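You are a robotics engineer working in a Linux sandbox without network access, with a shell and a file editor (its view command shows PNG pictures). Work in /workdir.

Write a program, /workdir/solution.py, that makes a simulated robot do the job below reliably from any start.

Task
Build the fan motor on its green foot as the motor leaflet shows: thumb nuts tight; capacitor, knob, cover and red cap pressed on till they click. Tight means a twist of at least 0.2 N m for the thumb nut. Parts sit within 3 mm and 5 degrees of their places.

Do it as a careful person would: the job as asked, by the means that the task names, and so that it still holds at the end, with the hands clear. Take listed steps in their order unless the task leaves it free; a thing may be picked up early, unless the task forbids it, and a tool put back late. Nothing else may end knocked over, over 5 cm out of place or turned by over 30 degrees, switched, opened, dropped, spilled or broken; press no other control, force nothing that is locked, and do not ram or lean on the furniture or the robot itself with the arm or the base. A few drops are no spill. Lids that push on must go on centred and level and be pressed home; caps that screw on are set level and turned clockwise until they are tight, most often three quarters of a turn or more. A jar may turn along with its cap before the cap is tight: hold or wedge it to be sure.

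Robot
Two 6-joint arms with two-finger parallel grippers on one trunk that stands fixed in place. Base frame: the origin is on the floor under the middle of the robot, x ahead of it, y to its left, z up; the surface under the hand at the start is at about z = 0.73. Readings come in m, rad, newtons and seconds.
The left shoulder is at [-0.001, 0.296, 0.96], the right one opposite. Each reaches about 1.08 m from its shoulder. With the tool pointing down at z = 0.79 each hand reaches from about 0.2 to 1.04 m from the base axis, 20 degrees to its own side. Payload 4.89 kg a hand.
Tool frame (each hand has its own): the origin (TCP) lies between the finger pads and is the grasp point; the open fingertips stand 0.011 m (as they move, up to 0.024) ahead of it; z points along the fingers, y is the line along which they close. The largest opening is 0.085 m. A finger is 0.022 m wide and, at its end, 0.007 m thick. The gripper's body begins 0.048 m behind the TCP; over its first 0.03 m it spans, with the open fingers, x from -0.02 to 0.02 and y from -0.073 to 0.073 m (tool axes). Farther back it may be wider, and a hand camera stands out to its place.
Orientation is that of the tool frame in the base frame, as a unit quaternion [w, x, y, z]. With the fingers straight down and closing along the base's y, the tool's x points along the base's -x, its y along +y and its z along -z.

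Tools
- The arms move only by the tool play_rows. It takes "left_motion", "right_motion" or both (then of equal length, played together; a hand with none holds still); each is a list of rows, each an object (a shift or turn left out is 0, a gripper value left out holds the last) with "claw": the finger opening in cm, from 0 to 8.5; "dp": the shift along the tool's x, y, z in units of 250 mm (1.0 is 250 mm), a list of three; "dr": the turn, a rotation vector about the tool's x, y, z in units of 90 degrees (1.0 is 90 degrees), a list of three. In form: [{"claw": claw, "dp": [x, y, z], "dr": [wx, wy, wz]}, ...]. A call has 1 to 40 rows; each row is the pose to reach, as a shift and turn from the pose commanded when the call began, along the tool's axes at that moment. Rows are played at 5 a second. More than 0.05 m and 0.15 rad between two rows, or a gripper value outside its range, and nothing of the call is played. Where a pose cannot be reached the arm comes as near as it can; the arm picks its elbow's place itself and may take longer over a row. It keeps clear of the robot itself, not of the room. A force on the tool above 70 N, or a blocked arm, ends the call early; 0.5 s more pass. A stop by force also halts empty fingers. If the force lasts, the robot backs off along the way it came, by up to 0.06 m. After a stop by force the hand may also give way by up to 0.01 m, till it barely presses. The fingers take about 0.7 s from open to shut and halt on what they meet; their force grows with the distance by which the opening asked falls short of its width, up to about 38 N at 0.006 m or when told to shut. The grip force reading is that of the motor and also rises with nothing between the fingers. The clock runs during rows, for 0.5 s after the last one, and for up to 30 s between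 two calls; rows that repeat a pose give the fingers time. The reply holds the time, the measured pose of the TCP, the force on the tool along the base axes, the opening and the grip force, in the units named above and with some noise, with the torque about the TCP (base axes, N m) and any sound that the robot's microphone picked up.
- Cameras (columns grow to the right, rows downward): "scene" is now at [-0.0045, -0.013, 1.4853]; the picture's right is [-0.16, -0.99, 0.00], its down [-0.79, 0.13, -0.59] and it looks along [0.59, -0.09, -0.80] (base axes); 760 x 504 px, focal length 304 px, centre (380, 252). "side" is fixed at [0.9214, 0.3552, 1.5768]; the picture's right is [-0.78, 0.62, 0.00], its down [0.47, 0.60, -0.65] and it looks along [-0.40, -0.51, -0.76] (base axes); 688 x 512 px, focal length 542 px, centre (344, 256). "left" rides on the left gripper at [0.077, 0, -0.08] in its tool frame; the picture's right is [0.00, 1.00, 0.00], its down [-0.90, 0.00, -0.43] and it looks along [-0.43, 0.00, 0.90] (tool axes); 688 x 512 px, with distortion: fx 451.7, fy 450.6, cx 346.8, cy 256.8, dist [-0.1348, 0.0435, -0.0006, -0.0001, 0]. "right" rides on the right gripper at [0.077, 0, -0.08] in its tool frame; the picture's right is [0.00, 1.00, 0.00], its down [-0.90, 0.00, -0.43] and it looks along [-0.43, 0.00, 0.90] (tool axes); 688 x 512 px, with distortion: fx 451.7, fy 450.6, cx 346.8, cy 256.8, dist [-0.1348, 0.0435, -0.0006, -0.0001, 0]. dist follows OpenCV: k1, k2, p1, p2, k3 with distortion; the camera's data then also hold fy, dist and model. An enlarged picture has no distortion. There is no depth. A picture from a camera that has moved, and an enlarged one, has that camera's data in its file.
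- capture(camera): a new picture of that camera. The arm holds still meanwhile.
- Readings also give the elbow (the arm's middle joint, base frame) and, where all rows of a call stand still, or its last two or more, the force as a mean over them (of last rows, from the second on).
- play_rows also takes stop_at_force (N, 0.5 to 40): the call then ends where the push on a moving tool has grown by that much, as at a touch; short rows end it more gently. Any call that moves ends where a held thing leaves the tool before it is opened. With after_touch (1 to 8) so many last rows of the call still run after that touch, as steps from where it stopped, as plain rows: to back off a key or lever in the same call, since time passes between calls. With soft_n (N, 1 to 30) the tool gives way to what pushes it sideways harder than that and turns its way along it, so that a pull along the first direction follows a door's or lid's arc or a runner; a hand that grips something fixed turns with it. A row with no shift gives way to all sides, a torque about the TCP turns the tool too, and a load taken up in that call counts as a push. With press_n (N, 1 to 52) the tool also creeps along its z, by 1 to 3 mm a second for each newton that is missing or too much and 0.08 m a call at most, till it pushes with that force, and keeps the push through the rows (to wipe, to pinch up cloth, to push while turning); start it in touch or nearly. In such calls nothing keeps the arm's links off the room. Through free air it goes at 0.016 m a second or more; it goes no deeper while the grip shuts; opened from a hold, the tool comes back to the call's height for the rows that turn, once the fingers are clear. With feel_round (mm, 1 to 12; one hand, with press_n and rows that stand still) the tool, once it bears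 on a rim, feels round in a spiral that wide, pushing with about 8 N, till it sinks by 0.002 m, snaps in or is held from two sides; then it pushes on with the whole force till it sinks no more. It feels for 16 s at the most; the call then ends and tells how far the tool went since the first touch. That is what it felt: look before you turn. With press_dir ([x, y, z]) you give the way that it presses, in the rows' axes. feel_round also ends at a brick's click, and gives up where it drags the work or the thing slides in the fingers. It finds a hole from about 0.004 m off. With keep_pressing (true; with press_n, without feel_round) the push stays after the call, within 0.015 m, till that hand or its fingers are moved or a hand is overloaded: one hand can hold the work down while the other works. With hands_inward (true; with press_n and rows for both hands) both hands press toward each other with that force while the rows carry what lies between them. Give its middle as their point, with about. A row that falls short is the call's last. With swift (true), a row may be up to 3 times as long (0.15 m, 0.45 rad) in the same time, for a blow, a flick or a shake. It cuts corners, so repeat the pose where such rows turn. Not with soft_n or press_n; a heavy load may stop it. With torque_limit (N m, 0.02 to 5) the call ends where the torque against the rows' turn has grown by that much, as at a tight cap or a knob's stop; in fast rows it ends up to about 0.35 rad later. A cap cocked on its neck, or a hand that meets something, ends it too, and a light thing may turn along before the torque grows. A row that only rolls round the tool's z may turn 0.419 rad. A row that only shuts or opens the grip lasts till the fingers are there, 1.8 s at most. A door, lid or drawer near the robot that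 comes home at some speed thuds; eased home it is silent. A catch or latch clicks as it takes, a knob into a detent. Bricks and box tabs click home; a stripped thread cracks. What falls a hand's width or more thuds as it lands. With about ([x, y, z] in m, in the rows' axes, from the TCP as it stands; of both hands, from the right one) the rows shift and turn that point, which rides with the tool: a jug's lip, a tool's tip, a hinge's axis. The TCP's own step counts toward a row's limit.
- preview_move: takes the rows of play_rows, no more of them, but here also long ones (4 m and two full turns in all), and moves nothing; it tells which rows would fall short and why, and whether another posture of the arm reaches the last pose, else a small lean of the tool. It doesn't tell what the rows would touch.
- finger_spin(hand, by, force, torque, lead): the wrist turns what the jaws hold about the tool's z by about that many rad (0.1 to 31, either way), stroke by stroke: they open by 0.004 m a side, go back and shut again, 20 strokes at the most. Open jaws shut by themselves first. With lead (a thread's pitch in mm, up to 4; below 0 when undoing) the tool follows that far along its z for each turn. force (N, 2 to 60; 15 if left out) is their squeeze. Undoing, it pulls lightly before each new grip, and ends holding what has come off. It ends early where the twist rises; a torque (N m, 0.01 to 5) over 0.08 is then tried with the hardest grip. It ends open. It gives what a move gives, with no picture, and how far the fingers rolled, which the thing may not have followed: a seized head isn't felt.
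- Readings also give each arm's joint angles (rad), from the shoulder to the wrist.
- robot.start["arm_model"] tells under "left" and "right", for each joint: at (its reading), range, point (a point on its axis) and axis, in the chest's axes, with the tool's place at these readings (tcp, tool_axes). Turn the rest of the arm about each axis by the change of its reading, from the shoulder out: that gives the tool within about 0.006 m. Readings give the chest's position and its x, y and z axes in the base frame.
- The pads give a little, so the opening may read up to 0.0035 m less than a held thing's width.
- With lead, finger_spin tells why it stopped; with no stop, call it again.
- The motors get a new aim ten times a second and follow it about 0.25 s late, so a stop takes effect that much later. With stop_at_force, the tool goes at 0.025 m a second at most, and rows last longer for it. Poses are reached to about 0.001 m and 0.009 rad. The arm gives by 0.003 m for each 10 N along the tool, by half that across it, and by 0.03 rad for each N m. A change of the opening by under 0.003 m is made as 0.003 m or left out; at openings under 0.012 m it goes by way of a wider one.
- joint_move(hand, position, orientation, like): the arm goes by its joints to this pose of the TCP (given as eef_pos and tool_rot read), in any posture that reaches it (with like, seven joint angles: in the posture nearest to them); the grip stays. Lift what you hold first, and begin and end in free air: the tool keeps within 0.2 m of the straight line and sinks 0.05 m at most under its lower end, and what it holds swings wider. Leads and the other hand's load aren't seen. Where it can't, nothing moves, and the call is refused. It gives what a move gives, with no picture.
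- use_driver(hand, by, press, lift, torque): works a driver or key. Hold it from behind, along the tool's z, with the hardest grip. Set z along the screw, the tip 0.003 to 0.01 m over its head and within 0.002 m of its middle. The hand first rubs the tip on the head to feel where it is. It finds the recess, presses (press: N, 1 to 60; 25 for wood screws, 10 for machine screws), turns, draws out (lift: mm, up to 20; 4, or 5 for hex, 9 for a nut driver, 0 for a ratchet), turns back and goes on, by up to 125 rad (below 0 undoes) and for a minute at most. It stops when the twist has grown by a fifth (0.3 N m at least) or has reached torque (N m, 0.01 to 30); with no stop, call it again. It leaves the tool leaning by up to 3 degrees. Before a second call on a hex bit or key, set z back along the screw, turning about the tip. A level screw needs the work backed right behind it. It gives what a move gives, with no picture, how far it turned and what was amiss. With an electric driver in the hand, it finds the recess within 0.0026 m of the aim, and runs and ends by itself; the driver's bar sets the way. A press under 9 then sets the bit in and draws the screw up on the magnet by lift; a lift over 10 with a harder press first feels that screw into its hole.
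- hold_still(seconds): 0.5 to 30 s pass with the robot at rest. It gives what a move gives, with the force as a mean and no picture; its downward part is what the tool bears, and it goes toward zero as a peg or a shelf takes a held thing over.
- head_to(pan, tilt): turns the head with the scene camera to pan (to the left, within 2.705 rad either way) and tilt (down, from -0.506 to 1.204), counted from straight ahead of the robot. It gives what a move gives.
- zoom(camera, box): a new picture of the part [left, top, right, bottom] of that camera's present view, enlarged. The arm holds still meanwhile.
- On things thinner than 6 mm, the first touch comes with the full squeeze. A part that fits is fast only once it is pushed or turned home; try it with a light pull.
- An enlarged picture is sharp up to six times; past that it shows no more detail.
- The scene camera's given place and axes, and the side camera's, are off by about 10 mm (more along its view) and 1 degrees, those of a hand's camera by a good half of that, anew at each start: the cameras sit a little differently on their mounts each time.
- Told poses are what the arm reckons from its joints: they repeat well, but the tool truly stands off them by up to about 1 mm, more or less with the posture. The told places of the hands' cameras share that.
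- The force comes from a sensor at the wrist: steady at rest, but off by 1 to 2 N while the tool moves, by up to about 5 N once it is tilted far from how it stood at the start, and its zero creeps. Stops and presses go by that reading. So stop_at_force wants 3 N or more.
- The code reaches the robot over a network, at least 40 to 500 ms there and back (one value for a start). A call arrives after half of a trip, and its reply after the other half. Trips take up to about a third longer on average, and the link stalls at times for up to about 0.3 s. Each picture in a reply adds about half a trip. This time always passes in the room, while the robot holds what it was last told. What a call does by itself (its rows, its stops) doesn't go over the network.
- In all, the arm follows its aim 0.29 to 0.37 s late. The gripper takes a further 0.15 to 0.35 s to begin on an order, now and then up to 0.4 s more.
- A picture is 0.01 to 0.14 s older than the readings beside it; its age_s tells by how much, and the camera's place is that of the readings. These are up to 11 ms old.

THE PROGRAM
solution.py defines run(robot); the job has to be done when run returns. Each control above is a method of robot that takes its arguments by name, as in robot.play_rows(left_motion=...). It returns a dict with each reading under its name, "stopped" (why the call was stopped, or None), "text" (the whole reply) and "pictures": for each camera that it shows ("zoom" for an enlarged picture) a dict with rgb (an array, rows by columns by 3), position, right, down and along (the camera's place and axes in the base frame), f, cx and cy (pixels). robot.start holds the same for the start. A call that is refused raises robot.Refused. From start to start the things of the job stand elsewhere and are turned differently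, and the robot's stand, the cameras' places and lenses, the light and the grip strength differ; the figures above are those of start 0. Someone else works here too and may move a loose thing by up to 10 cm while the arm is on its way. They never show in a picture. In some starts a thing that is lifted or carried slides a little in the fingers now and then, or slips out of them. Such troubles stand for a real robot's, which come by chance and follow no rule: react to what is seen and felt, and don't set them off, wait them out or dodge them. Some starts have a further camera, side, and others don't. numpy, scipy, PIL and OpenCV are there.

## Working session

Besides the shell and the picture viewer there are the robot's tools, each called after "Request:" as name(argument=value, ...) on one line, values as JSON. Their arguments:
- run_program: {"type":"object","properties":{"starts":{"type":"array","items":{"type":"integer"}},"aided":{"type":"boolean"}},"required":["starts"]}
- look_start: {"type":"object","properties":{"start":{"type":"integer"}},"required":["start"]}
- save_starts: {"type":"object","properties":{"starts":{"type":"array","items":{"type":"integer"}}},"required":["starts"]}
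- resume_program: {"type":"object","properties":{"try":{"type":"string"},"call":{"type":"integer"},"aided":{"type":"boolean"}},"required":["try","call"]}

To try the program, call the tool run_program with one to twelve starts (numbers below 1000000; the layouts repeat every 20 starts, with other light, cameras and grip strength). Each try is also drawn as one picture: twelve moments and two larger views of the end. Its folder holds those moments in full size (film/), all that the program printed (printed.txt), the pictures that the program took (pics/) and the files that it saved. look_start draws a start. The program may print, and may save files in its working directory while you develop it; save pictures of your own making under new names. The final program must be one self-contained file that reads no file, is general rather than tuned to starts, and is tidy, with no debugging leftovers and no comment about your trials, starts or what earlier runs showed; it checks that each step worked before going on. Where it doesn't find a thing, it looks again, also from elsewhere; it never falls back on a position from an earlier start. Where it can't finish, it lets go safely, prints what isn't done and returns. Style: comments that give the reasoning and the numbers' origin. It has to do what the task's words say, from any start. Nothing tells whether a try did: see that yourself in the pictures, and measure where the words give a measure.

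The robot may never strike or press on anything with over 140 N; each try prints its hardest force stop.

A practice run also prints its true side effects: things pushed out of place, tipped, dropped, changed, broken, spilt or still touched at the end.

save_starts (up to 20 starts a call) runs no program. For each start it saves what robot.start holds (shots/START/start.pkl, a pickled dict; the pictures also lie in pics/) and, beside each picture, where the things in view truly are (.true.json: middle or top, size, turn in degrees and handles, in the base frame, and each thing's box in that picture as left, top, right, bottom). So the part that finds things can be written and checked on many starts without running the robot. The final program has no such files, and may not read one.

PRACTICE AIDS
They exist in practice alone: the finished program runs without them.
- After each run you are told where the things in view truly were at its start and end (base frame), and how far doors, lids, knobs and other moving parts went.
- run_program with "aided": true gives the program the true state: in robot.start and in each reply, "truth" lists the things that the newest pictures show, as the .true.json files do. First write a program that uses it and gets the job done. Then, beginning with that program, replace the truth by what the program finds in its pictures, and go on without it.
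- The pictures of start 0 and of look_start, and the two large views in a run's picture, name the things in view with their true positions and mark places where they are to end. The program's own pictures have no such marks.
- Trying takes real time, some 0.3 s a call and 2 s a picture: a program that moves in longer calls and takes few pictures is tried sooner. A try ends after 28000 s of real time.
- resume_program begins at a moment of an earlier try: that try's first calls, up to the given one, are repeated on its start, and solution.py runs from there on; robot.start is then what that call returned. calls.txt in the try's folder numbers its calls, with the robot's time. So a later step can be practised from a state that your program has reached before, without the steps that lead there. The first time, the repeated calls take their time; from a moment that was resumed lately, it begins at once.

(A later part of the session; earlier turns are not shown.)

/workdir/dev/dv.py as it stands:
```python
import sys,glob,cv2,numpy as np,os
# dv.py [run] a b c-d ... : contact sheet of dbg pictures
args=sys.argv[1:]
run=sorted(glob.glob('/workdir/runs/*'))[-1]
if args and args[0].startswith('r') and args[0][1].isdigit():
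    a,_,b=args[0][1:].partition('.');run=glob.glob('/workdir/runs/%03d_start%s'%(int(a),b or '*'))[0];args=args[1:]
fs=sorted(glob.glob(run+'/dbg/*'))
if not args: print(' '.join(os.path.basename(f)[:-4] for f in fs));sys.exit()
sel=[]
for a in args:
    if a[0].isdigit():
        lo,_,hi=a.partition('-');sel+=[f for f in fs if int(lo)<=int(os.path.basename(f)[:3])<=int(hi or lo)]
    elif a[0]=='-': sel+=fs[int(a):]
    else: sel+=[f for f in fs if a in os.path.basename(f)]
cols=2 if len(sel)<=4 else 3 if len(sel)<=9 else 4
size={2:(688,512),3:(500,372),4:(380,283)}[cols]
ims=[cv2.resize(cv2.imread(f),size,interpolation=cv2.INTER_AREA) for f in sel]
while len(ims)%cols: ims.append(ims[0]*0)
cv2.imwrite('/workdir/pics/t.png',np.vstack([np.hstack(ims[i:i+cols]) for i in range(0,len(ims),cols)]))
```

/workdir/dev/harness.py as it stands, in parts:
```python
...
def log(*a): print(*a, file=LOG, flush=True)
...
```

```bash
cd /workdir; cat > dev/lg <<'P'
#!/bin/bash
# lg RUN.START [from-pattern [lines]] : the log without the calls;  LG=1 keeps the calls
a=${1%.*}; b=${1#*.}; f=$(printf "/workdir/runs/%03d_start%s/log.txt" $a $b)
if [ -z "$LG" ]; then c="grep -v ^#\|^.......[^ ]*zzz"; grep -v '^#\|^       ' $f; else cat $f; fi | awk -v p="$2" -v n="${3:-9999}" 'p==""||$0~p{s=1} s&&k++<n' | cut -c1-${W:-175}
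P
chmod +x dev/lg; for s in 1 2 6 7 8 9 12 13; do grep '== state' runs/020_start$s/log.txt | tail -1; done; LG=1 W=330 dev/lg 20.1 'state 0' 34
```

```text
== state 0 after call 234 t=271.1 real 606 cpu 122 230 141
== state 17 after call 916 t=1373.8 real 2436 cpu 173 235 188
== state 10 after call 591 t=1108.9 real 1653 cpu 157 236 188
== state 11 after call 838 t=1372.2 real 2227 cpu 179 235 181
== state 2 after call 129 t=253.3 real 591 cpu 121 250 179
== state 13 after call 673 t=1007.5 real 1711 cpu 149 235 176
== state 17 after call 772 t=1166.5 real 1980 cpu 171 238 203
== state 12 after call 607 t=908.1 real 1636 cpu 174 238 184
== state 0 after call 234 t=271.1 real 606 cpu 122 230 141
#235 [608s +1.4] preview_move {}
       left hand would fall short: row 4 (row 4: joint 6 at its end (1 is at the shoulder); short by 0.103 m and 3.578 rad; another posture of the arm reaches the last pose)
#236 [608s +0.3] preview_move {}
       left hand would fall short: row 4, 5, 6 (row 4: joint 6 at its end (1 is at the shoulder); short by 0.038 m and 2.985 rad; another posture of the arm reaches the last pose)
SETBACK the left arm has no way to where it is needed
#237 [609s +0.3] preview_move {}
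       left hand would fall short: row 4 (row 4: joint 6 at its end (1 is at the shoulder); short by 0.103 m and 3.578 rad; another posture of the arm reaches the last pose)
#238 [609s +0.3] preview_move {}
       left hand would fall short: row 4, 5, 6 (row 4: joint 6 at its end (1 is at the shoulder); short by 0.038 m and 2.985 rad; another posture of the arm reaches the last pose)
SETBACK the left arm has no way to where it is needed
#239 [609s +0.3] preview_move {}
       left hand would fall short: row 4 (row 4: joint 6 at its end (1 is at the shoulder); short by 0.103 m and 3.578 rad; another posture of the arm reaches the last pose)
#240 [610s +0.3] preview_move {}
       left hand would fall short: row 4, 5, 6 (row 4: joint 6 at its end (1 is at the shoulder); short by 0.038 m and 2.985 rad; another posture of the arm reaches the last pose)
SETBACK the left arm has no way to where it is needed
#241 [611s +0.6] preview_move {}
       left hand would fall short: row 4 (row 4: joint 6 at its end (1 is at the shoulder); short by 0.103 m and 3.578 rad; another posture of the arm reaches the last pose)
#242 [611s +0.4] preview_move {}
       left hand would fall short: row 4, 5, 6 (row 4: joint 6 at its end (1 is at the shoulder); short by 0.038 m and 2.985 rad; another posture of the arm reaches the last pose)
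SETBACK the left arm has no way to where it is needed
#243 [611s +0.3] preview_move {}
       left hand would fall short: row 4 (row 4: joint 6 at its end (1 is at the shoulder); short by 0.103 m and 3.578 rad; another posture of the arm reaches the last pose)
#244 [612s +0.5] preview_move {}
       left hand would fall short: row 4, 5, 6 (row 4: joint 6 at its end (1 is at the shoulder); short by 0.038 m and 2.985 rad; another posture of the arm reaches the last pose)
SETBACK the left arm has no way to where it is needed
#245 [612s +0.4] preview_move {}
       left hand would fall short: row 4 (row 4: joint 6 at its end (1 is at the shoulder); short by 0.103 m and 3.578 rad; another posture of the arm reaches the last pose)
#246 [613s +0.4] preview_move {}
       left hand would fall short: row 4, 5, 6 (row 4: joint 6 at its end (1 is at the shoulder); short by 0.038 m and 2.985 rad; another posture of the arm reaches the last pose)
SETBACK the left arm has no way to where it is needed
#247 [613s +0.3] preview_move {}
       left hand would fall short: row 4 (row 4: joint 6 at its end (1 is at the shoulder); short by 0.103 m and 3.578 rad; another posture of the arm reaches the last pose)
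#248 [613s +0.3] preview_move {}
```

```bash
cd /workdir; LG=1 W=330 dev/lg 20.8 'state 2' 40
```

```text
== state 2 after call 129 t=253.3 real 591 cpu 121 250 179
#131 [594s +1.6] play_rows {} L n=14 claw=-1.00 t=258.2 p=[ 419.   519.4 1149.6] f=[0.0, 0.2, -0.6] tq=[-0.04, 0.02, -0.03] w=37.4 g=0.1
PLAN build stator right lean -0 tip 20.0 crowd 0.00 0.00
    take [264.34 274.18 762.57] lean [-0.  0.] yaw 95.6 
    put [410.67  89.73 801.39] lean [-0. -0.] yaw -0.0
#135 [597s +2.3] play_rows {} R n=22 claw=8.50 t=264.5 p=[264.2 274.1 807.6] f=[0.4, -0.2, 0.1] tq=[0.02, 0.05, -0.02] w=85.3 g=0.0
#136 [598s +0.7] play_rows {'stop_at_force': 6.0} R n=2 claw=-1.00 t=265.9 p=[264.5 274.  807.7] f=[0.6, -0.5, 0.1] tq=[0.06, 0.07, -0.02] w=85.3 g=0.1
#137 [599s +1.1] zoom right
hover: merit 1.20 colour 0.95 moved [-0.35  0.01  0.49] [263.99 274.19 730.49] lean [ 0.23 -0.03] yaw 5.7
#138 [600s +0.8] play_rows {} R n=2 claw=-1.00 t=267.8 p=[264.6 274.6 793.6] f=[0.7, 0.4, 0.8] tq=[-0.12, 0.12, -0.03] w=85.3 g=0.0
#139 [601s +1.0] play_rows {'stop_at_force': 6.0} R n=2 claw=-1.00 t=270.2 p=[264.1 274.1 763.4] f=[0.1, -1.0, 0.6] tq=[0.1, 0.05, -0.05] w=85.3 g=0.0
at grasp: err [ 0.04 -0.18  0.03]
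#140 [602s +1.4] play_rows {} R n=2 claw=0.00 t=272.5 p=[263.8 274.1 763.5] f=[-0.8, -1.1, 0.3] tq=[0.09, -0.05, -0.02] w=80.6 g=29.7
#141 [604s +1.5] play_rows {} R n=4 claw=-1.00 t=274.3 p=[263.8 274.2 788.4] f=[-0.4, -0.2, -6.1] tq=[0.01, -0.04, -0.04] w=80.6 g=29.1
#142 [604s +0.4] preview_move {}
       right hand would fall short: row 1, 2 (row 1: the arm would meet the other arm; short by 0.083 m and 0.0 rad; another posture of the arm reaches the last pose)
#143 [605s +0.5] preview_move {}
       right hand would fall short: row 1, 2 (row 1: the arm would meet the other arm; short by 0.083 m and 0.0 rad; another posture of the arm reaches the last pose)
SETBACK the right arm has no way to where it is needed
#144 [605s +0.4] preview_move {}
       right hand would fall short: row 1, 2 (row 1: the arm would meet the other arm; short by 0.083 m and 0.0 rad; another posture of the arm reaches the last pose)
#145 [606s +0.6] preview_move {}
       right hand would fall short: row 1, 2 (row 1: the arm would meet the other arm; short by 0.083 m and 0.0 rad; another posture of the arm reaches the last pose)
SETBACK the right arm has no way to where it is needed
#146 [606s +0.5] preview_move {}
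       right hand would fall short: row 1, 2 (row 1: the arm would meet the other arm; short by 0.083 m and 0.0 rad; another posture of the arm reaches the last pose)
#147 [607s +0.5] preview_move {}
       right hand would fall short: row 1, 2 (row 1: the arm would meet the other arm; short by 0.083 m and 0.0 rad; another posture of the arm reaches the last pose)
SETBACK the right arm has no way to where it is needed
#148 [607s +0.4] preview_move {}
       right hand would fall short: row 1, 2 (row 1: the arm would meet the other arm; short by 0.083 m and 0.0 rad; another posture of the arm reaches the last pose)
#149 [608s +0.5] preview_move {}
       right hand would fall short: row 1, 2 (row 1: the arm would meet the other arm; short by 0.083 m and 0.0 rad; another posture of the arm reaches the last pose)
SETBACK the right arm has no way to where it is needed
#150 [608s +0.4] preview_move {}
       right hand would fall short: row 1, 2 (row 1: the arm would meet the other arm; short by 0.083 m and 0.0 rad; another posture of the arm reaches the last pose)
#151 [609s +0.5] preview_move {}
       right hand would fall short: row 1, 2 (row 1: the arm would meet the other arm; short by 0.083 m and 0.0 rad; another posture of the arm reaches the last pose)
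SETBACK the right arm has no way to where it is needed
#152 [610s +0.4] preview_move {}
```

```bash
cd /workdir; LG=1 W=260 dev/lg 20.1 | grep -v '^    [a-z]' | sed -n '/stock: missing/,$p' | grep -B42 -m1 'state 0' | sed 's/f=\[.*w=/w=/'; grep 'suspect\|examine\|stock' runs/020_start1/log.txt | cut -c1-200; python - <<'P'
import pickle,numpy as np
np.set_printoptions(precision=3,suppress=True)
s=pickle.load(open('/workdir/shots/0/start.pkl','rb'));print([k for k in s]);print(s['arm_model'])
P
```

```text
#174 [538s +0.9] zoom left
#177 [540s +1.6] play_rows {} L n=14 claw=8.50 t=200.5 p=[529.1 216.1 865.9] w=85.2 g=0.1
#178 [541s +1.0] zoom left
#181 [543s +1.7] play_rows {} L n=15 claw=8.50 t=204.8 p=[524.8 191.4 866.2] w=85.2 g=0.0
#182 [544s +0.8] zoom left
#185 [547s +2.0] play_rows {} L n=14 claw=8.50 t=208.9 p=[549.7 187.  866.4] w=85.2 g=0.1
#186 [547s +0.7] zoom left
dump 4 round
examine thumb nut 4 [(0.29, '[530.4  184.98 766.97]', 109), (0.25, '[550.08 213.58 756.81]', 81), (0.24, '[550.44 206.26 755.27]', 82), (0.23, '[542.48 182.45 771.11]', 99)]
suspect thumb nut 0.39 [340.24 -75.45 740.18] 0
#189 [556s +1.6] play_rows {} L n=12 claw=8.50 t=217.4 p=[338.2 -93.3 858.1] w=85.2 g=0.2
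#190 [557s +0.8] zoom left
#193 [559s +1.7] play_rows {} L n=14 claw=8.50 t=221.5 p=[321.6 -75.1 858.7] w=85.2 g=0.0
#194 [560s +0.8] zoom left
#197 [562s +1.8] play_rows {} L n=15 claw=8.50 t=225.9 p=[340.6 -58.1 858. ] w=85.2 g=0.0
#198 [563s +0.9] zoom left
#201 [565s +1.7] play_rows {} L n=14 claw=8.50 t=230.0 p=[357.1 -76.2 858.3] w=85.2 g=0.0
#202 [566s +0.7] zoom left
dump 5 round
examine thumb nut 4 [(0.44, '[339.84 -83.52 739.67]', 62), (0.43, '[340.25 -77.87 737.74]', 0), (0.41, '[341.7  -76.12 747.56]', 148), (0.38, '[353.12 -88.71 747.13]', 91)]
suspect thumb nut 0.38 [473.62 222.74 749.36] 98
#205 [573s +1.5] play_rows {} L n=12 claw=8.50 t=237.3 p=[486.6 233.3 867.3] w=85.2 g=0.0
#206 [574s +0.9] zoom left
#209 [576s +1.8] play_rows {} L n=14 claw=8.50 t=241.4 p=[462.7 237.  867.3] w=85.2 g=0.0
#210 [577s +0.8] zoom left
#213 [579s +1.6] play_rows {} L n=15 claw=8.50 t=245.8 p=[459.2 212.  867.7] w=85.2 g=0.1
#214 [580s +0.7] zoom left
#217 [582s +1.5] play_rows {} L n=14 claw=8.50 t=250.0 p=[482.9 208.  867.5] w=85.2 g=0.0
#218 [583s +0.7] zoom left
dump 6 round
examine thumb nut 4 [(0.26, '[485.65 230.   762.87]', 104), (0.27, '[466.48 221.48 770.49]', 104), (0.26, '[477.19 226.64 770.56]', 106), (0.21, '[468.27 227.01 768.27]', 96)]
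suspect thumb nut 0.38 [643.1    1.29 762.8 ] 90
#221 [594s +1.3] play_rows {} L n=9 claw=8.50 t=257.7 p=[639.7 -46.7 943.5] w=85.2 g=0.1
#222 [595s +0.7] zoom left
#225 [596s +1.3] play_rows {} L n=11 claw=8.50 t=261.2 p=[626.   -5.3 880.6] w=85.2 g=0.0
#226 [597s +0.7] zoom left
#229 [599s +1.3] play_rows {} L n=12 claw=8.50 t=264.9 p=[630.5  14.1 881.1] w=85.2 g=0.0
#230 [599s +0.7] zoom left
#233 [602s +2.4] play_rows {} L n=24 claw=8.50 t=271.1 p=[690.1  -1.  943.6] w=85.2 g=0.1
#234 [603s +0.8] zoom left
dump 7 round
examine thumb nut 4 [(0.3, '[643.49   3.67 768.54]', 96), (0.24, '[628.45  17.99 754.06]', 106), (0.22, '[645.96  -0.72 739.26]', 0), (0.2, '[627.84  16.12 758.09]', 73)]
== state 0 after call 234 t=271.1 real 606 cpu 122 230 141
stock: missing ['thumb nut'] 
suspect thumb nut 0.56 [ 617.04 -144.87  757.14] 86
examine thumb nut 4 [(0.41, '[ 616.76 -147.87  745.01]', 88), (0.29, '[ 619.41 -143.49  749.19]', 104), (0.22, '[ 612.08 -139.47  743.77]', 90), (0.2, '[ 606.68 -143.7   746.21]', 92)]
suspect thumb nut 0.56 [ 253.14 -280.51  733.48] 80
examine thumb nut 4 [(0.43, '[ 251.69 -283.3   732.31]', 87), (0.29, '[ 253.06 -280.15  733.43]', 0), (0.26, '[ 268.99 -282.27  749.54]', 93), (0.09, '[ 238.58 -276.82  770.5 ]', 91)]
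suspect thumb nut 0.42 [539.86 201.71 748.29] 87
examine thumb nut 4 [(0.29, '[530.4  184.98 766.97]', 109), (0.25, '[550.08 213.58 756.81]', 81), (0.24, '[550.44 206.26 755.27]', 82), (0.23, '[542.48 182.45 771.11]', 99)]
suspect thumb nut 0.39 [340.24 -75.45 740.18] 0
examine thumb nut 4 [(0.44, '[339.84 -83.52 739.67]', 62), (0.43, '[340.25 -77.87 737.74]', 0), (0.41, '[341.7  -76.12 747.56]', 148), (0.38, '[353.12 -88.71 747.13]', 91)]
suspect thumb nut 0.38 [473.62 222.74 749.36] 98
examine thumb nut 4 [(0.26, '[485.65 230.   762.87]', 104), (0.27, '[466.48 221.48 770.49]', 104), (0.26, '[477.19 226.64 770.56]', 106), (0.21, '[468.27 227.01 768.27]', 96)]
suspect thumb nut 0.38 [643.1    1.29 762.8 ] 90
examine thumb nut 4 [(0.3, '[643.49   3.67 768.54]', 96), (0.24, '[628.45  17.99 754.06]', 106), (0.22, '[645.96  -0.72 739.26]', 0), (0.2, '[627.84  16.12 758.09]', 73)]
['stopped', 'text', 'time_s', 'left_eef_pos', 'left_tool_rot', 'left_wrist_force', 'left_torque', 'left_grip_width', 'left_grasp_force', 'left_joint angles', 'left_elbow', 'right_eef_pos', 'right_tool_rot', 'right_wrist_force', 'right_torque', 'right_grip_width', 'right_grasp_force', 'right_joint angles', 'right_elbow', 'chest position', 'chest axes', 'head pan, tilt', 'pictures', 'arm_model']
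{'left': {'at': [0.45658, 0.33196, 0.0, 1.43396, 1.7661, 1.57027, 0.4571], 'range': [[-2.96706, 2.96706], [-1.65806, 1.95477], [0.0, 0.0], [0.03491, 2.86234], [-1.15192, 4.76475], [-2.96706, 2.96706], [-3.05433, 3.05433]], 'point': [[0.06, 0.42, 0.0], [-0.0008, 0.2961, 0.0], [-0.0008, 0.2961, 0.0], [0.1812, 0.3526, 0.4018], [0.5264, 0.1831, 0.3258], [0.4704, 0.0691, 0.3258], [0.5601, 0.0249, 0.2258]], 'axis': [[0.0, 0.0, -1.0], [0.441, 0.8975, 0.0], [0.0, 0.0, 0.0], [0.441, 0.8975, 0.0], [-0.441, -0.8975, 0.0], [0.8975, -0.441, 0.0003], [0.0, 0.0007, 1.0]], 'slides': [False, False, False, False, False, False, False], 'tcp': [0.5601, 0.0248, 0.0838], 'tool_axes': [[-1.0, -0.0005, 0.0], [-0.0005, 1.0, -0.0007], [0.0, -0.0007, -1.0]]}, 'right': {'at': [-0.45955, -0.02566, 0.0, 1.83748, 1.8127, 1.5708, -0.45955], 'range': [[-2.96706, 2.96706], [-1.65806, 1.95477], [0.0, 0.0], [0.03491, 2.86234], [-1.15192, 4.76475], [-2.96706, 2.96706], [-3.05433, 3.05433]], 'point': [[0.06, -0.42, 0.0], [0.1212, -0.2963, 0.0], [0.1212, -0.2963, 0.0], [0.0534, -0.4089, 0.4249], [0.3946, -0.5777, 0.3313], [0.4509, -0.4639, 0.3313], [0.5406, -0.5083, 0.2314]], 'axis': [[0.0, 0.0, 1.0], [0.4435, 0.8963, 0.0], [0.0, 0.0, 0.0], [0.4435, 0.8963, 0.0], [-0.4435, -0.8963, 0.0], [-0.8963, 0.4435, -0.0009], [0.0008, -0.0004, -1.0]], 'slides': [False, False, False, False, False, False, False], 'tcp': [0.5407, -0.5083, 0.0893], 'tool_axes': [[-1.0, -0.0001, -0.0008], [-0.0001, 1.0, -0.0004], [0.0008, -0.0004, -1.0]]}}
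```

```bash
cd /workdir; for s in 6 7 9 13; do echo "--- $s"; LG=1 W=250 dev/lg 20.$s | grep -B9 'SETBACK.*not in the fingers' | grep -v '^    take\|^    put' | sed 's/tq=\[[^]]*\]//; s/\[[0-9]*s +[0-9.]*\] //' ; done
```

```text
--- 6
#363 zoom right
hover: merit 0.99 colour 0.99 moved [0.22 0.06 0.04] [ 780.03 -282.73  730.04] lean [ 0. -0.] yaw 0.0
#364 play_rows {} R n=2 claw=-1.00 t=705.5 p=[ 780.7 -283.3  778.7] f=[0.9, 0.2, 0.8]  w=34.5 g=0.0
#365 play_rows {'stop_at_force': 6.0} R n=2 claw=-1.00 t=707.5 p=[ 780.1 -282.3  760.5] f=[0.6, 0.3, 0.4]  w=34.5 g=0.0
at grasp: err [-0.05  0.39 -0.22]
#366 play_rows {} R n=2 claw=0.00 t=709.5 p=[ 780.  -282.3  760.6] f=[0.8, 0.3, 0.6]  w=24.4 g=35.5
#367 play_rows {} R n=4 claw=-1.00 t=711.4 p=[ 779.7 -282.2  785.1] f=[0.5, 0.3, -0.5]  w=24.4 g=36.0
#369 play_rows {} R n=18 claw=-1.00 t=715.9 p=[532.9 113.8 921.6] f=[0.3, 0.4, 0.4]  w=0.0 g=26.0
       heard: thud | stopped in row 15 (right hand): the held thing left the tool; the commanded pose is now the measured one
SETBACK the thumb nut is not in the fingers
--- 7
#369 zoom right
hover: merit 1.09 colour 1.00 moved [ 0.32  0.5  -0.01] [ 699.06 -437.77  729.99] lean [0.   0.01] yaw 0.0
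#370 play_rows {} R n=2 claw=-1.00 t=615.7 p=[ 699.2 -438.2  775.2] f=[0.8, -0.5, -0.5]  w=30.0 g=0.0
#371 play_rows {'stop_at_force': 6.0} R n=2 claw=-1.00 t=617.3 p=[ 698.8 -438.1  760.4] f=[-0.1, 0.1, 0.5]  w=30.0 g=0.1
at grasp: err [ 0.13 -0.56  0.03]
#372 play_rows {} R n=2 claw=0.00 t=619.1 p=[ 698.8 -438.1  760.5] f=[0.4, 0.5, 0.5]  w=19.6 g=33.3
#373 play_rows {} R n=4 claw=-1.00 t=620.8 p=[ 698.9 -438.4  784.7] f=[0.2, 0.3, -1.0]  w=19.6 g=32.9
#375 play_rows {} R n=18 claw=-1.00 t=623.5 p=[ 637.9 -299.   933.1] f=[0.6, -0.3, -0.3]  w=0.0 g=25.4
       stopped in row 8 (right hand): the held thing left the tool; the commanded pose is now the measured one
SETBACK the sleeve is not in the fingers
--- 9
#111 play_rows {} L n=22 claw=4.19 t=188.4 p=[ 428.7 -275.   788.8] f=[-0.3, 0.0, -1.0]  w=42.3 g=0.0
#112 zoom left
hover: merit 1.15 colour 1.00 moved [0.88 0.59 0.07] [ 429.01 -274.25  730.07] lean [-0.02 -0.01] yaw 0.0
#113 play_rows {} L n=2 claw=-1.00 t=189.8 p=[ 428.8 -274.6  772.4] f=[0.1, -0.3, 0.1]  w=42.3 g=0.0
#114 play_rows {'stop_at_force': 6.0} L n=2 claw=-1.00 t=191.2 p=[ 428.5 -274.6  759.3] f=[0.1, -0.2, -0.2]  w=42.3 g=0.0
at grasp: err [-0.47 -0.33 -0.11]
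#115 play_rows {} L n=2 claw=0.00 t=192.7 p=[ 428.5 -274.7  759.4] f=[0.1, -0.7, 0.1]  w=32.0 g=44.4
#116 play_rows {} L n=4 claw=-1.00 t=194.0 p=[ 428.6 -274.3  784.7] f=[-0.1, -0.3, -0.9]  w=0.0 g=28.8
       stopped in row 4 (left hand): the held thing left the tool; the commanded pose is now the measured one
SETBACK the bearing is not in the fingers
--
#162 zoom right
hover: merit 1.18 colour 1.00 moved [ 0.37 -0.09 -0.07] [449.34 205.67 729.93] lean [-0.03  0.03] yaw 13.7
#163 play_rows {} R n=2 claw=-1.00 t=255.9 p=[449.8 206.  792.8] f=[-0.3, 0.0, 0.5]  w=85.2 g=0.0
#164 play_rows {'stop_at_force': 6.0} R n=2 claw=-1.00 t=258.1 p=[449.9 205.3 761.9] f=[-0.3, -0.1, 0.6]  w=85.2 g=0.1
at grasp: err [ 0.51 -0.41 -0.53]
#165 play_rows {} R n=2 claw=0.00 t=260.2 p=[449.9 205.3 762.2] f=[1.1, -0.1, 0.5]  w=80.8 g=44.7
#166 play_rows {} R n=4 claw=-1.00 t=261.6 p=[449.5 205.8 786.7] f=[-0.3, 0.4, -6.1]  w=80.8 g=44.9
#168 play_rows {} R n=12 claw=-1.00 t=263.5 p=[463.  186.1 891.1] f=[-0.9, 0.4, 0.1]  w=27.5 g=1.7
       stopped in row 4 (right hand): the held thing left the tool; the commanded pose is now the measured one
SETBACK the stator is not in the fingers
--- 13
#209 play_rows {} R n=16 claw=4.19 t=321.2 p=[ 916.5 -242.6  789.8] f=[0.5, -0.6, 0.5]  w=42.5 g=0.1
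#210 zoom right
hover: merit 1.11 colour 0.97 moved [ 0.3  -0.09  0.08] [ 917.57 -243.96  730.08] lean [-0.  0.] yaw -0.0
#211 play_rows {} R n=2 claw=-1.00 t=322.5 p=[ 917.6 -243.6  771.9] f=[0.2, -0.3, 0.4]  w=42.5 g=0.1
#212 play_rows {'stop_at_force': 6.0} R n=2 claw=-1.00 t=324.1 p=[ 918.6 -245.   757. ] f=[0.1, -0.3, 0.6]  w=42.5 g=0.0
at grasp: err [ 0.6  -0.91  0.74]
#213 play_rows {} R n=2 claw=0.00 t=325.8 p=[ 918.6 -245.   757.3] f=[0.1, -0.5, 0.9]  w=31.9 g=39.1
#214 play_rows {} R n=4 claw=-1.00 t=327.5 p=[ 918.6 -244.6  782. ] f=[0.5, -0.1, -0.8]  w=0.0 g=30.0
       stopped in row 4 (right hand): the held thing left the tool; the commanded pose is now the measured one
SETBACK the bearing is not in the fingers
```

```bash
cd /workdir; for s in 2 9 12; do echo "--- $s"; LG=1 W=250 dev/lg 20.$s 'PLAN build capacitor' 40 | sed '/== state/q' | grep -v 'zoom' | sed 's/tq=\[[^]]*\]//; s/\[[0-9]*s +[0-9.]*\] //' | tail -16; done
```

```text
--- 2
in hand: merit 0.99 [0.99 0.88 0.88 0.88 0.79] shift [0.91 0.05 0.53] turn [ 0.   -0.21 -0.02]
foot: support 0.56 shift [-0.87 -0.67  0.26] now [609.94  39.79 730.96] lean [-0. -0.] yaw -0.4
#824 play_rows {} L n=2 claw=-1.00 t=1244.2 p=[629.7 -41.7 810.5] f=[0.7, 0.0, -0.9]  w=24.8 g=28.7
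#825 play_rows {'stop_at_force': 6.0} L n=2 claw=-1.00 t=1245.7 p=[629.4 -42.5 800.4] f=[0.6, -0.5, -3.8]  w=24.8 g=28.8
       stopped in row 1 (left hand): the force on the tool changed by as much as was asked; the commanded pose now lies on the row's line, as far along as the tool got
down 0 0: height 5.85 off [0.44 0.5 ] force [ 0.6 -0.5 -3.8] True
#826 play_rows {'stop_at_force': 12} L n=2 claw=-1.00 t=1247.0 p=[629.2 -42.4 796.6] f=[0.6, -0.3, -5.7]  w=24.8 g=28.6
       stopped in row 2 (left hand): the force on the tool changed by as much as was asked; the commanded pose now lies on the row's line, as far along as the tool got
pressed 12: height 3.082775138114357 0
#827 play_rows {'stop_at_force': 20} L n=2 claw=-1.00 t=1248.5 p=[629.1 -42.7 794.2] f=[-4.5, 4.3, 13.1]  w=24.8 g=28.6
       heard: snap
pressed 20: height 0.7969246245256727 1
#828 play_rows {} L n=2 claw=3.11 t=1250.4 p=[629.  -42.6 794.2] f=[0.2, 0.1, -0.9]  w=31.7 g=0.1
#829 play_rows {} L n=9 claw=-1.00 t=1253.0 p=[628.2 -42.8 892.1] f=[0.5, -0.1, -1.4]  w=31.7 g=0.0
after: merit 1.12 rel. seat [-0.11 -0.17 -0.43] tilt 0.4
== state 13 after call 830 t=1253.0 real 2273 cpu 167 235 188
--- 9
#662 play_rows {} L n=4 claw=-1.00 t=988.1 p=[ 430.9 -152.7  780.8] f=[-0.2, -1.2, -1.7]  w=24.8 g=45.0
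#664 play_rows {} L n=24 claw=-1.00 t=993.8 p=[629.1 -93.6 906.5] f=[0.0, -0.1, -0.9]  w=24.8 g=45.0
#665 play_rows {'stop_at_force': 6.0} L n=3 claw=-1.00 t=998.3 p=[628.4 -93.9 816.3] f=[0.8, -0.4, -0.2]  w=24.5 g=45.0
in hand: merit 1.06 [1.06 0.93 0.6  0.93 0.69] shift [-1.66  0.04 -0.17] turn [0.01 0.72 0.03]
foot: support 0.53 shift [ 0.62 -2.55  0.41] now [610.38 -12.3  730.58] lean [-0.  0.] yaw -0.1
#668 play_rows {} L n=2 claw=-1.00 t=1000.2 p=[628.6 -93.6 809.9] f=[0.7, -0.5, -0.5]  w=24.5 g=44.7
#669 play_rows {'stop_at_force': 6.0} L n=2 claw=-1.00 t=1001.5 p=[628.  -94.1 804.4] f=[0.2, -0.1, -1.3]  w=24.5 g=44.4
       stopped in row 1 (left hand): the force on the tool changed by as much as was asked; the commanded pose now lies on the row's line, as far along as the tool got
down 0 0: height 9.88 off [-1.22  1.47] force [ 0.2 -0.1 -1.3] True
#670 play_rows {'stop_at_force': 12} L n=2 claw=-1.00 t=1002.9 p=[628.2 -93.9 795.4] f=[0.8, -1.6, -10.4]  w=24.5 g=44.5
       heard: snap | stopped in row 2 (left hand): the force on the tool changed by as much as was asked; the commanded pose now lies on the row's line, as far along as the tool got
pressed 12: height 1.4580710603562466 1
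#671 play_rows {} L n=2 claw=3.11 t=1005.2 p=[628.1 -93.7 796.7] f=[0.9, -0.5, -0.9]  w=31.3 g=0.1
#672 play_rows {} L n=8 claw=-1.00 t=1007.5 p=[628.2 -94.7 892.8] f=[0.7, -0.2, -0.7]  w=31.3 g=0.1
after: merit 1.07 rel. seat [-0.01 -0.31  0.54] tilt 0.2
== state 13 after call 673 t=1007.5 real 1711 cpu 149 235 176
--- 12
#681 play_rows {} R n=25 claw=-1.00 t=1040.8 p=[ 554.5 -140.6  907.3] f=[-1.4, -0.1, 1.5]  w=24.7 g=38.7
#682 play_rows {} R n=4 claw=-1.00 t=1042.4 p=[ 550.4 -142.9  906.1] f=[-1.9, 0.0, 1.7]  w=24.7 g=38.3
#683 play_rows {'stop_at_force': 6.0} R n=3 claw=-1.00 t=1046.9 p=[ 549.8 -143.6  816.6] f=[-1.7, -0.3, 0.9]  w=24.7 g=38.9
in hand: merit 1.07 [1.07 0.94 0.6  0.6  0.94] shift [-0.39 -0.06 -0.05] turn [0.03 0.   0.25]
foot: support 0.60 shift [-0.26 -0.77  0.8 ] now [509.53 -60.31 730.31] lean [-0. -0.] yaw 0.5
#686 play_rows {} R n=2 claw=-1.00 t=1049.2 p=[ 548.9 -144.5  809.6] f=[-2.7, 0.5, 1.3]  w=24.7 g=38.8
#687 play_rows {'stop_at_force': 6.0} R n=2 claw=-1.00 t=1050.5 p=[ 549.4 -144.5  804.3] f=[-2.1, -0.8, 1.5]  w=24.7 g=38.3
       stopped in row 1 (right hand): the force on the tool changed by as much as was asked; the commanded pose now lies on the row's line, as far along as the tool got
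down 0 0: height 9.94 off [-0.06 -0.55] force [-2.1 -0.8  1.5] True
#688 play_rows {'stop_at_force': 12} R n=2 claw=-1.00 t=1052.0 p=[ 549.3 -144.4  796.2] f=[-2.2, -0.2, -7.5]  w=24.7 g=38.5
       heard: snap | stopped in row 2 (right hand): the force on the tool changed by as much as was asked; the commanded pose now lies on the row's line, as far along as the tool got
pressed 12: height 2.125350319909785 1
#689 play_rows {} R n=2 claw=3.11 t=1053.8 p=[ 549.3 -144.4  796.7] f=[-2.7, 0.2, 1.8]  w=31.5 g=0.0
#690 play_rows {} R n=8 claw=-1.00 t=1056.1 p=[ 549.9 -145.   889.6] f=[-1.7, 0.5, 1.0]  w=31.5 g=0.1
after: merit 1.09 rel. seat [ 0.38 -0.18  0.47] tilt 0.3
== state 13 after call 691 t=1056.1 real 1806 cpu 165 238 203
```

```bash
cd /workdir; W=210 dev/lg 20.6 'SETBACK the thumb nut is not' 400 | grep -v 'stroke\|tighten\|^    ' | head -40; ls runs/020_start6/dbg | sed -n 42,75p | tr '\n' ' '
```

```text
SETBACK the thumb nut is not in the fingers
dump 2 round
examine thumb nut 4 []
dump 3 round
suspect thumb nut 0.45 [578.66  40.13 774.15] 55
dump 4 round
examine thumb nut 4 [(0.69, '[579.94  40.09 764.49]', 171)]
dump 5 round
examine thumb nut 4 [(0.58, '[579.7   40.08 764.86]', 160), (0.05, '[563.76  31.44 768.42]', 97)]
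dump 6 round
suspect thumb nut 0.70 [580.12  39.48 759.32] 8
dump 7 round
examine thumb nut 4 [(0.6, '[579.58  39.9  764.79]', 164)]
suspect thumb nut 0.35 [567.3  -47.75 767.92] 91
dump 8 round
examine thumb nut 4 [(0.26, '[575.12 -60.16 755.41]', 111), (0.21, '[567.66 -66.59 744.15]', 0), (0.14, '[575.57 -64.84 746.27]', 0), (0.12, '[583.26 -65.86 743.97]', 0)]
suspect thumb nut 0.30 [644.31 164.94 752.98] 85
dump 9 round
examine thumb nut 4 [(0.36, '[645.88 178.55 738.58]', 106), (0.25, '[636.14 175.74 759.86]', 111), (0.19, '[652.37 178.55 756.89]', 77), (0.22, '[636.67 167.51 769.62]', 103)]
SETBACK no way was found to take the thumb nut
PLAN build thumb nut right lean -0 tip 6.0 crowd 0.00 0.07
hover: merit 1.18 colour 1.00 moved [-0.07 -0.05  0.03] [ 534.52 -357.73  730.03] lean [-0.   -0.01] yaw -0.0
at grasp: err [ 0.46 -0.3  -0.02]
in hand: merit 1.16 [1.16 1.03 1.04 1.03 1.03] shift [-0.19 -0.   -0.12] turn [ 0.04 -0.32  0.  ]
foot: support 0.52 shift [-0.66 -0.48  0.22] now [560.09  90.14 730.12] lean [ 0. -0.] yaw 0.2
stud: support 0.73 moved [ 0.02  0.16 -0.  ]
down 0 0: height 5.93 off [0.54 0.07] force [0.3 0.4 1.3] True
after: merit 0.98 rel. seat [-0.28 -0.07  0.28] tilt 0.3
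== state 10 after call 591 t=1108.9 real 1653 cpu 157 236 188
dump 10 survey
stock: missing ['thumb nut'] 
suspect thumb nut 0.65 [580.45  39.16 759.16] 20
dump 11 round
examine thumb nut 4 [(0.55, '[579.92  41.26 767.52]', 10)]
suspect thumb nut 0.44 [557.34 -67.24 744.13] 96
dump 12 round
examine thumb nut 4 [(0.31, '[560.35 -77.03 743.24]', 83), (0.3, '[560.62 -76.77 743.38]', 84), (0.25, '[570.11 -82.63 746.97]', 76), (0.15, '[571.61 -78.89 735.73]', 0)]
suspect thumb nut 0.44 [ 490.71 -487.61  733.08] 39
dump 13 round
examine thumb nut 4 [(0.45, '[ 491.49 -501.8   746.1 ]', 83), (0.3, '[ 489.97 -496.48  740.13]', 16), (0.29, '[ 485.99 -484.21  748.07]', 74), (0.26, '[ 480.72 -500.51  771.27]', 93)]
042_stud.jpg 043_built_thumb_nut_1.22.jpg 044_hover_thumb_nut_0.99.jpg 045_examine_thumb_nut_0.69.jpg 046_examine_thumb_nut_0.69.jpg 047_examine_thumb_nut_0.69.jpg 048_examine_thumb_nut_0.69.jpg 049_examine_thumb_nut_0.58.jpg 050_examine_thumb_nut_0.58.jpg 051_examine_thumb_nut_0.58.jpg 052_examine_thumb_nut_0.58.jpg 053_examine_thumb_nut_0.60.jpg 054_examine_thumb_nut_0.60.jpg 055_examine_thumb_nut_0.60.jpg 056_examine_thumb_nut_0.60.jpg 057_examine_thumb_nut_0.26.jpg 058_examine_thumb_nut_0.26.jpg 059_examine_thumb_nut_0.26.jpg 060_examine_thumb_nut_0.26.jpg 061_examine_thumb_nut_0.36.jpg 062_examine_thumb_nut_0.36.jpg 063_examine_thumb_nut_0.36.jpg 064_examine_thumb_nut_0.36.jpg 065_hover_thumb_nut_1.18.jpg 066_held_thumb_nut_1.16.jpg 067_foot_0.52.jpg 068_stud.jpg 069_built_thumb_nut_0.98.jpg 070_examine_thumb_nut_0.55.jpg 071_examine_thumb_nut_0.55.jpg 072_examine_thumb_nut_0.55.jpg 073_examine_thumb_nut_0.55.jpg 074_examine_thumb_nut_0.31.jpg 075_examine_thumb_nut_0.31.jpg 
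```

```bash
cd /workdir; python dev/dv.py r20.6 45-48
```

```text
(no output)
```

View /workdir/pics/t.png

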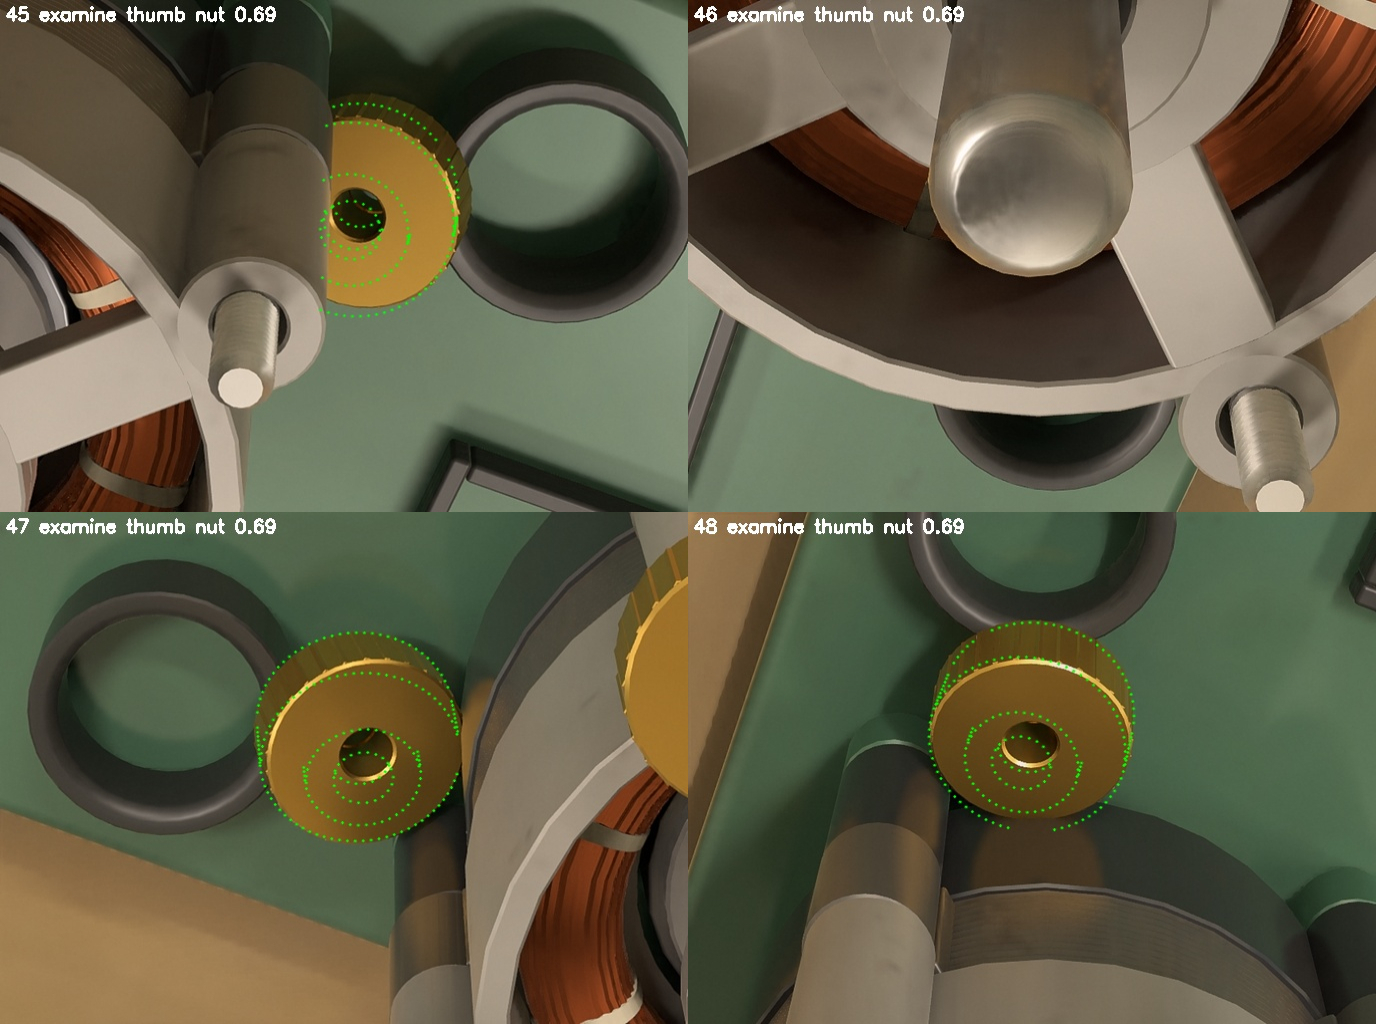

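```bash
cd /workdir; W=200 dev/lg 20.9 'state 13' 16; LG=1 W=250 dev/lg 20.13 'state 12' 26 | grep -v zoom | sed 's/tq=\[[^]]*\]//; s/\[[0-9]*s +[0-9.]*\] //'; W=200 dev/lg 20.7 'state 3' 36 | grep -v '^    '; ls runs/020_start9/dbg | grep -m5 'examine_term';  ls runs/020_start13/dbg | grep -m5 'capac'
```

```text
== state 13 after call 673 t=1007.5 real 1711 cpu 149 235 176
PLAN build terminal block right lean -0 tip 8.0 crowd 0.00 0.61
    take [ 647.81 -381.78  773.62] lean [-0.  0.] yaw 58.8 
    put [ 583.94 -110.55  779.16] lean [-0.  0.] yaw 89.9
hover: merit 0.00 colour 0.12 moved [0.38 0.35 0.  ] [ 648.2  -381.42  741.03] lean [-0.  0.] yaw 57.7
dump 6 round
examine terminal block 4 [(0.04, '[ 652.24 -393.12  737.26]', 176), (0.04, '[ 652.53 -392.72  737.03]', 27)]
dump 7 round
suspect terminal block 1.15 [ 635.97 -294.76  748.53] 179
dump 8 round
examine terminal block 4 [(1.16, '[ 635.95 -294.78  748.13]', 180), (1.15, '[ 636.   -294.71  747.99]', 0), (0.47, '[ 629.74 -304.92  748.  ]', 0), (0.36, '[ 642.28 -284.45  747.97]', 0)]
SETBACK the terminal block was not as it had been seen
dump 9 round
examine terminal block 4 [(1.18, '[ 635.93 -294.82  748.28]', 180), (1.17, '[ 635.98 -294.75  748.13]', 0), (0.48, '[ 629.72 -304.95  748.17]', 0), (0.4, '[ 642.27 -284.49  748.13]', 0)]
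SETBACK no way was found to take the terminal block
dump 10 round
== state 12 after call 607 t=908.1 real 1636 cpu 174 238 184
PLAN build capacitor right lean 56 tip 40.3 crowd 0.79 0.00
    take [ 698.25 -324.26  757.77] lean [-17.05 -29.25] yaw -30.2 
    put [695.74   3.09 800.7 ] lean [48.71 27.94] yaw -60.2
#611 play_rows {} R n=13 claw=3.51 t=912.5 p=[ 680.3 -311.5  801.6] f=[0.0, 0.5, 0.1]  w=35.6 g=0.0
hover: merit 1.12 colour 1.00 moved [ 0.33 -0.25  0.08] [ 745.11 -351.63  742.63] lean [-45.48 -77.68] yaw -30.3
#613 play_rows {} R n=2 claw=-1.00 t=913.9 p=[ 681.9 -313.7  786.5] f=[-0.3, 0.1, 0.6]  w=35.6 g=0.1
#614 play_rows {'stop_at_force': 6.0} R n=2 claw=-1.00 t=916.1 p=[ 696.3 -322.2  765.1] f=[0.0, -0.1, 0.1]  w=35.6 g=0.0
       stopped in row 2 (right hand): the force on the tool changed by as much as was asked; the commanded pose now lies on the row's line, as far along as the tool got
blocked [-2.76  2.34  7.29]
#615 play_rows {} R n=5 claw=-1.00 t=917.8 p=[ 672.1 -308.1  806.8] f=[-0.1, 0.2, -0.1]  w=35.6 g=0.0
#618 play_rows {} R n=18 claw=8.50 t=922.4 p=[ 741.9 -325.9  865.2] f=[-0.3, -0.3, -0.1]  w=84.7 g=0.0
#622 play_rows {} R n=14 claw=8.50 t=926.2 p=[ 716.6 -324.2  864.9] f=[0.7, -0.4, -0.1]  w=84.7 g=0.1
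#626 play_rows {} R n=15 claw=8.50 t=930.3 p=[ 715.3 -349.6  865. ] f=[0.2, -0.6, 0.2]  w=84.7 g=0.1
#630 play_rows {} R n=14 claw=8.50 t=934.2 p=[ 739.9 -351.4  865.3] f=[-0.1, -0.3, 0.2]  w=84.7 g=0.1
dump 5 round
examine capacitor 4 [(1.05, '[ 722.17 -337.97  743.14]', 90), (1.05, '[ 722.17 -337.97  743.14]', 90), (0.54, '[ 732.35 -343.89  743.19]', 91)]
SETBACK the fingers met something on their way to the capacitor
PLAN build capacitor right lean -36 tip 34.5 crowd 0.96 0.00
    take [ 697.84 -323.83  754.54] lean [-27.38 -47.1 ] yaw 149.8 
    put [679.67   7.83 801.09] lean [ 25.05 -25.19] yaw 44.8
== state 3 after call 275 t=464.7 real 739 cpu 149 235 173
PLAN build rotor right lean -0 tip 68.0 crowd 0.00 0.00
hover: merit 1.09 colour 1.00 moved [-0.21 -0.38 -0.03] [626.15  56.73 741.92] lean [ 0.07 -0.07] yaw 0.0
at grasp: err [ 0.36 -0.35  0.54]
in hand: merit 1.17 [1.17 1.04 0.63 0.52 1.04] shift [-0.45  0.09  0.1 ] turn [-0.13 -0.4  -0.01]
foot: support 0.57 shift [ 0.1  -0.01  0.16] now [510.77  -9.61 730.05] lean [-0. -0.] yaw -0.1
mate: support 0.61 top moved [0.41 0.26 0.09] off [ 0.41  0.26 57.49]
down 0 0: height 4.36 off [-0.27 -0.7 ] force [ 0.3  0.  -2.4] True
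down 0.8 0: height 4.16 off [1.24 0.14] force [ 0.9 -0.1 -1.2] True
down -0.8 0: height 4.06 off [-0.26 -0.66] force [ 0.4  0.  -1.8] True
down 0 0.8: height 4.06 off [-0.52  0.52] force [ 1.1  0.3 -1.3] True
down 0 -0.8: height 3.87 off [ 0.71 -0.06] force [ 1.3  0.4 -2.2] True
down 1.6 0: height 4.06 off [1.78 0.52] force [ 0.4  0.1 -1.7] True
down -1.6 0: height 24.36 off [-0.21 -0.49] force [ 0.2  0.8 -3. ] True
down 0 1.6: height 22.66 off [-0.07  1.88] force [ 1.2  0.2 -1.1] True
down 0 -1.6: height 23.56 off [ 1.31 -0.55] force [ 0.8  0.  -2.9] True
SETBACK the rotor would not go onto its seat
in hand: merit 1.09 [1.06 1.09 0.44 1.09 1.09] shift [0.02 0.01 3.02] turn [-0.1   3.79  1.12]
dump 10 round
examine rotor 4 [(1.09, '[339.23 159.49 793.71]', 0), (1.09, '[339.22 159.57 793.66]', 0)]
PLAN build rotor right lean -0 tip 68.0 crowd 0.00 0.00
hover: merit 1.12 colour 1.00 moved [-0.16 -0.04  0.03] [339.07 159.45 730.03] lean [0.09 0.03] yaw 63.5
at grasp: err [ 0.17 -0.33  0.93]
in hand: merit 1.15 [1.15 1.02 0.65 0.57 1.02] shift [ 0.08 -0.14 -0.11] turn [-0.02 -0.13  0.  ]
foot: support 0.59 shift [-0.26 -0.04  0.13] now [510.51  -9.66 730.18] lean [-0. -0.] yaw -0.1
mate: support 0.61 top moved [-0.   -0.06  0.03] off [ 0.41  0.2  57.52]
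down 0 0: height 0.06 off [ 0.   -0.23] force [ 0.6 -0.1 -2.4] True
after: merit 1.17 rel. seat [ 0.36 -0.33 -0.05] tilt 0.2
== state 4 after call 364 t=606.6 real 850 cpu 156 235 177
PLAN build sleeve right lean -0 tip 5.5 crowd 0.00 0.28
083_examine_terminal_block_0.04.jpg
084_examine_terminal_block_0.04.jpg
085_examine_terminal_block_0.04.jpg
086_examine_terminal_block_0.04.jpg
087_examine_terminal_block_1.16.jpg
070_hover_capacitor_1.12.jpg
071_examine_capacitor_1.05.jpg
072_examine_capacitor_1.05.jpg
073_examine_capacitor_1.05.jpg
074_examine_capacitor_1.05.jpg
```

```bash
cd /workdir; python dev/dv.py r20.13 70-73; LG=1 W=200 dev/lg 20.13 'state 12' 400 | grep 'PLAN\|blocked' | head -12
```

```text
PLAN build capacitor right lean 56 tip 40.3 crowd 0.79 0.00
blocked [-2.76  2.34  7.29]
PLAN build capacitor right lean -36 tip 34.5 crowd 0.96 0.00
blocked [-6.08  4.29  7.55]
PLAN build capacitor right lean 56 tip 40.3 crowd 0.80 0.00
blocked [-4.17  3.3   7.46]
PLAN build capacitor right lean -56 tip 40.3 crowd 0.78 0.00
blocked [-2.9   2.43  7.47]
PLAN build capacitor right lean 56 tip 40.3 crowd 0.80 0.00
blocked [-0.8   1.48  7.08]
PLAN build capacitor right lean -36 tip 34.5 crowd 0.95 0.00
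blocked [-6.    4.19  7.83]
```

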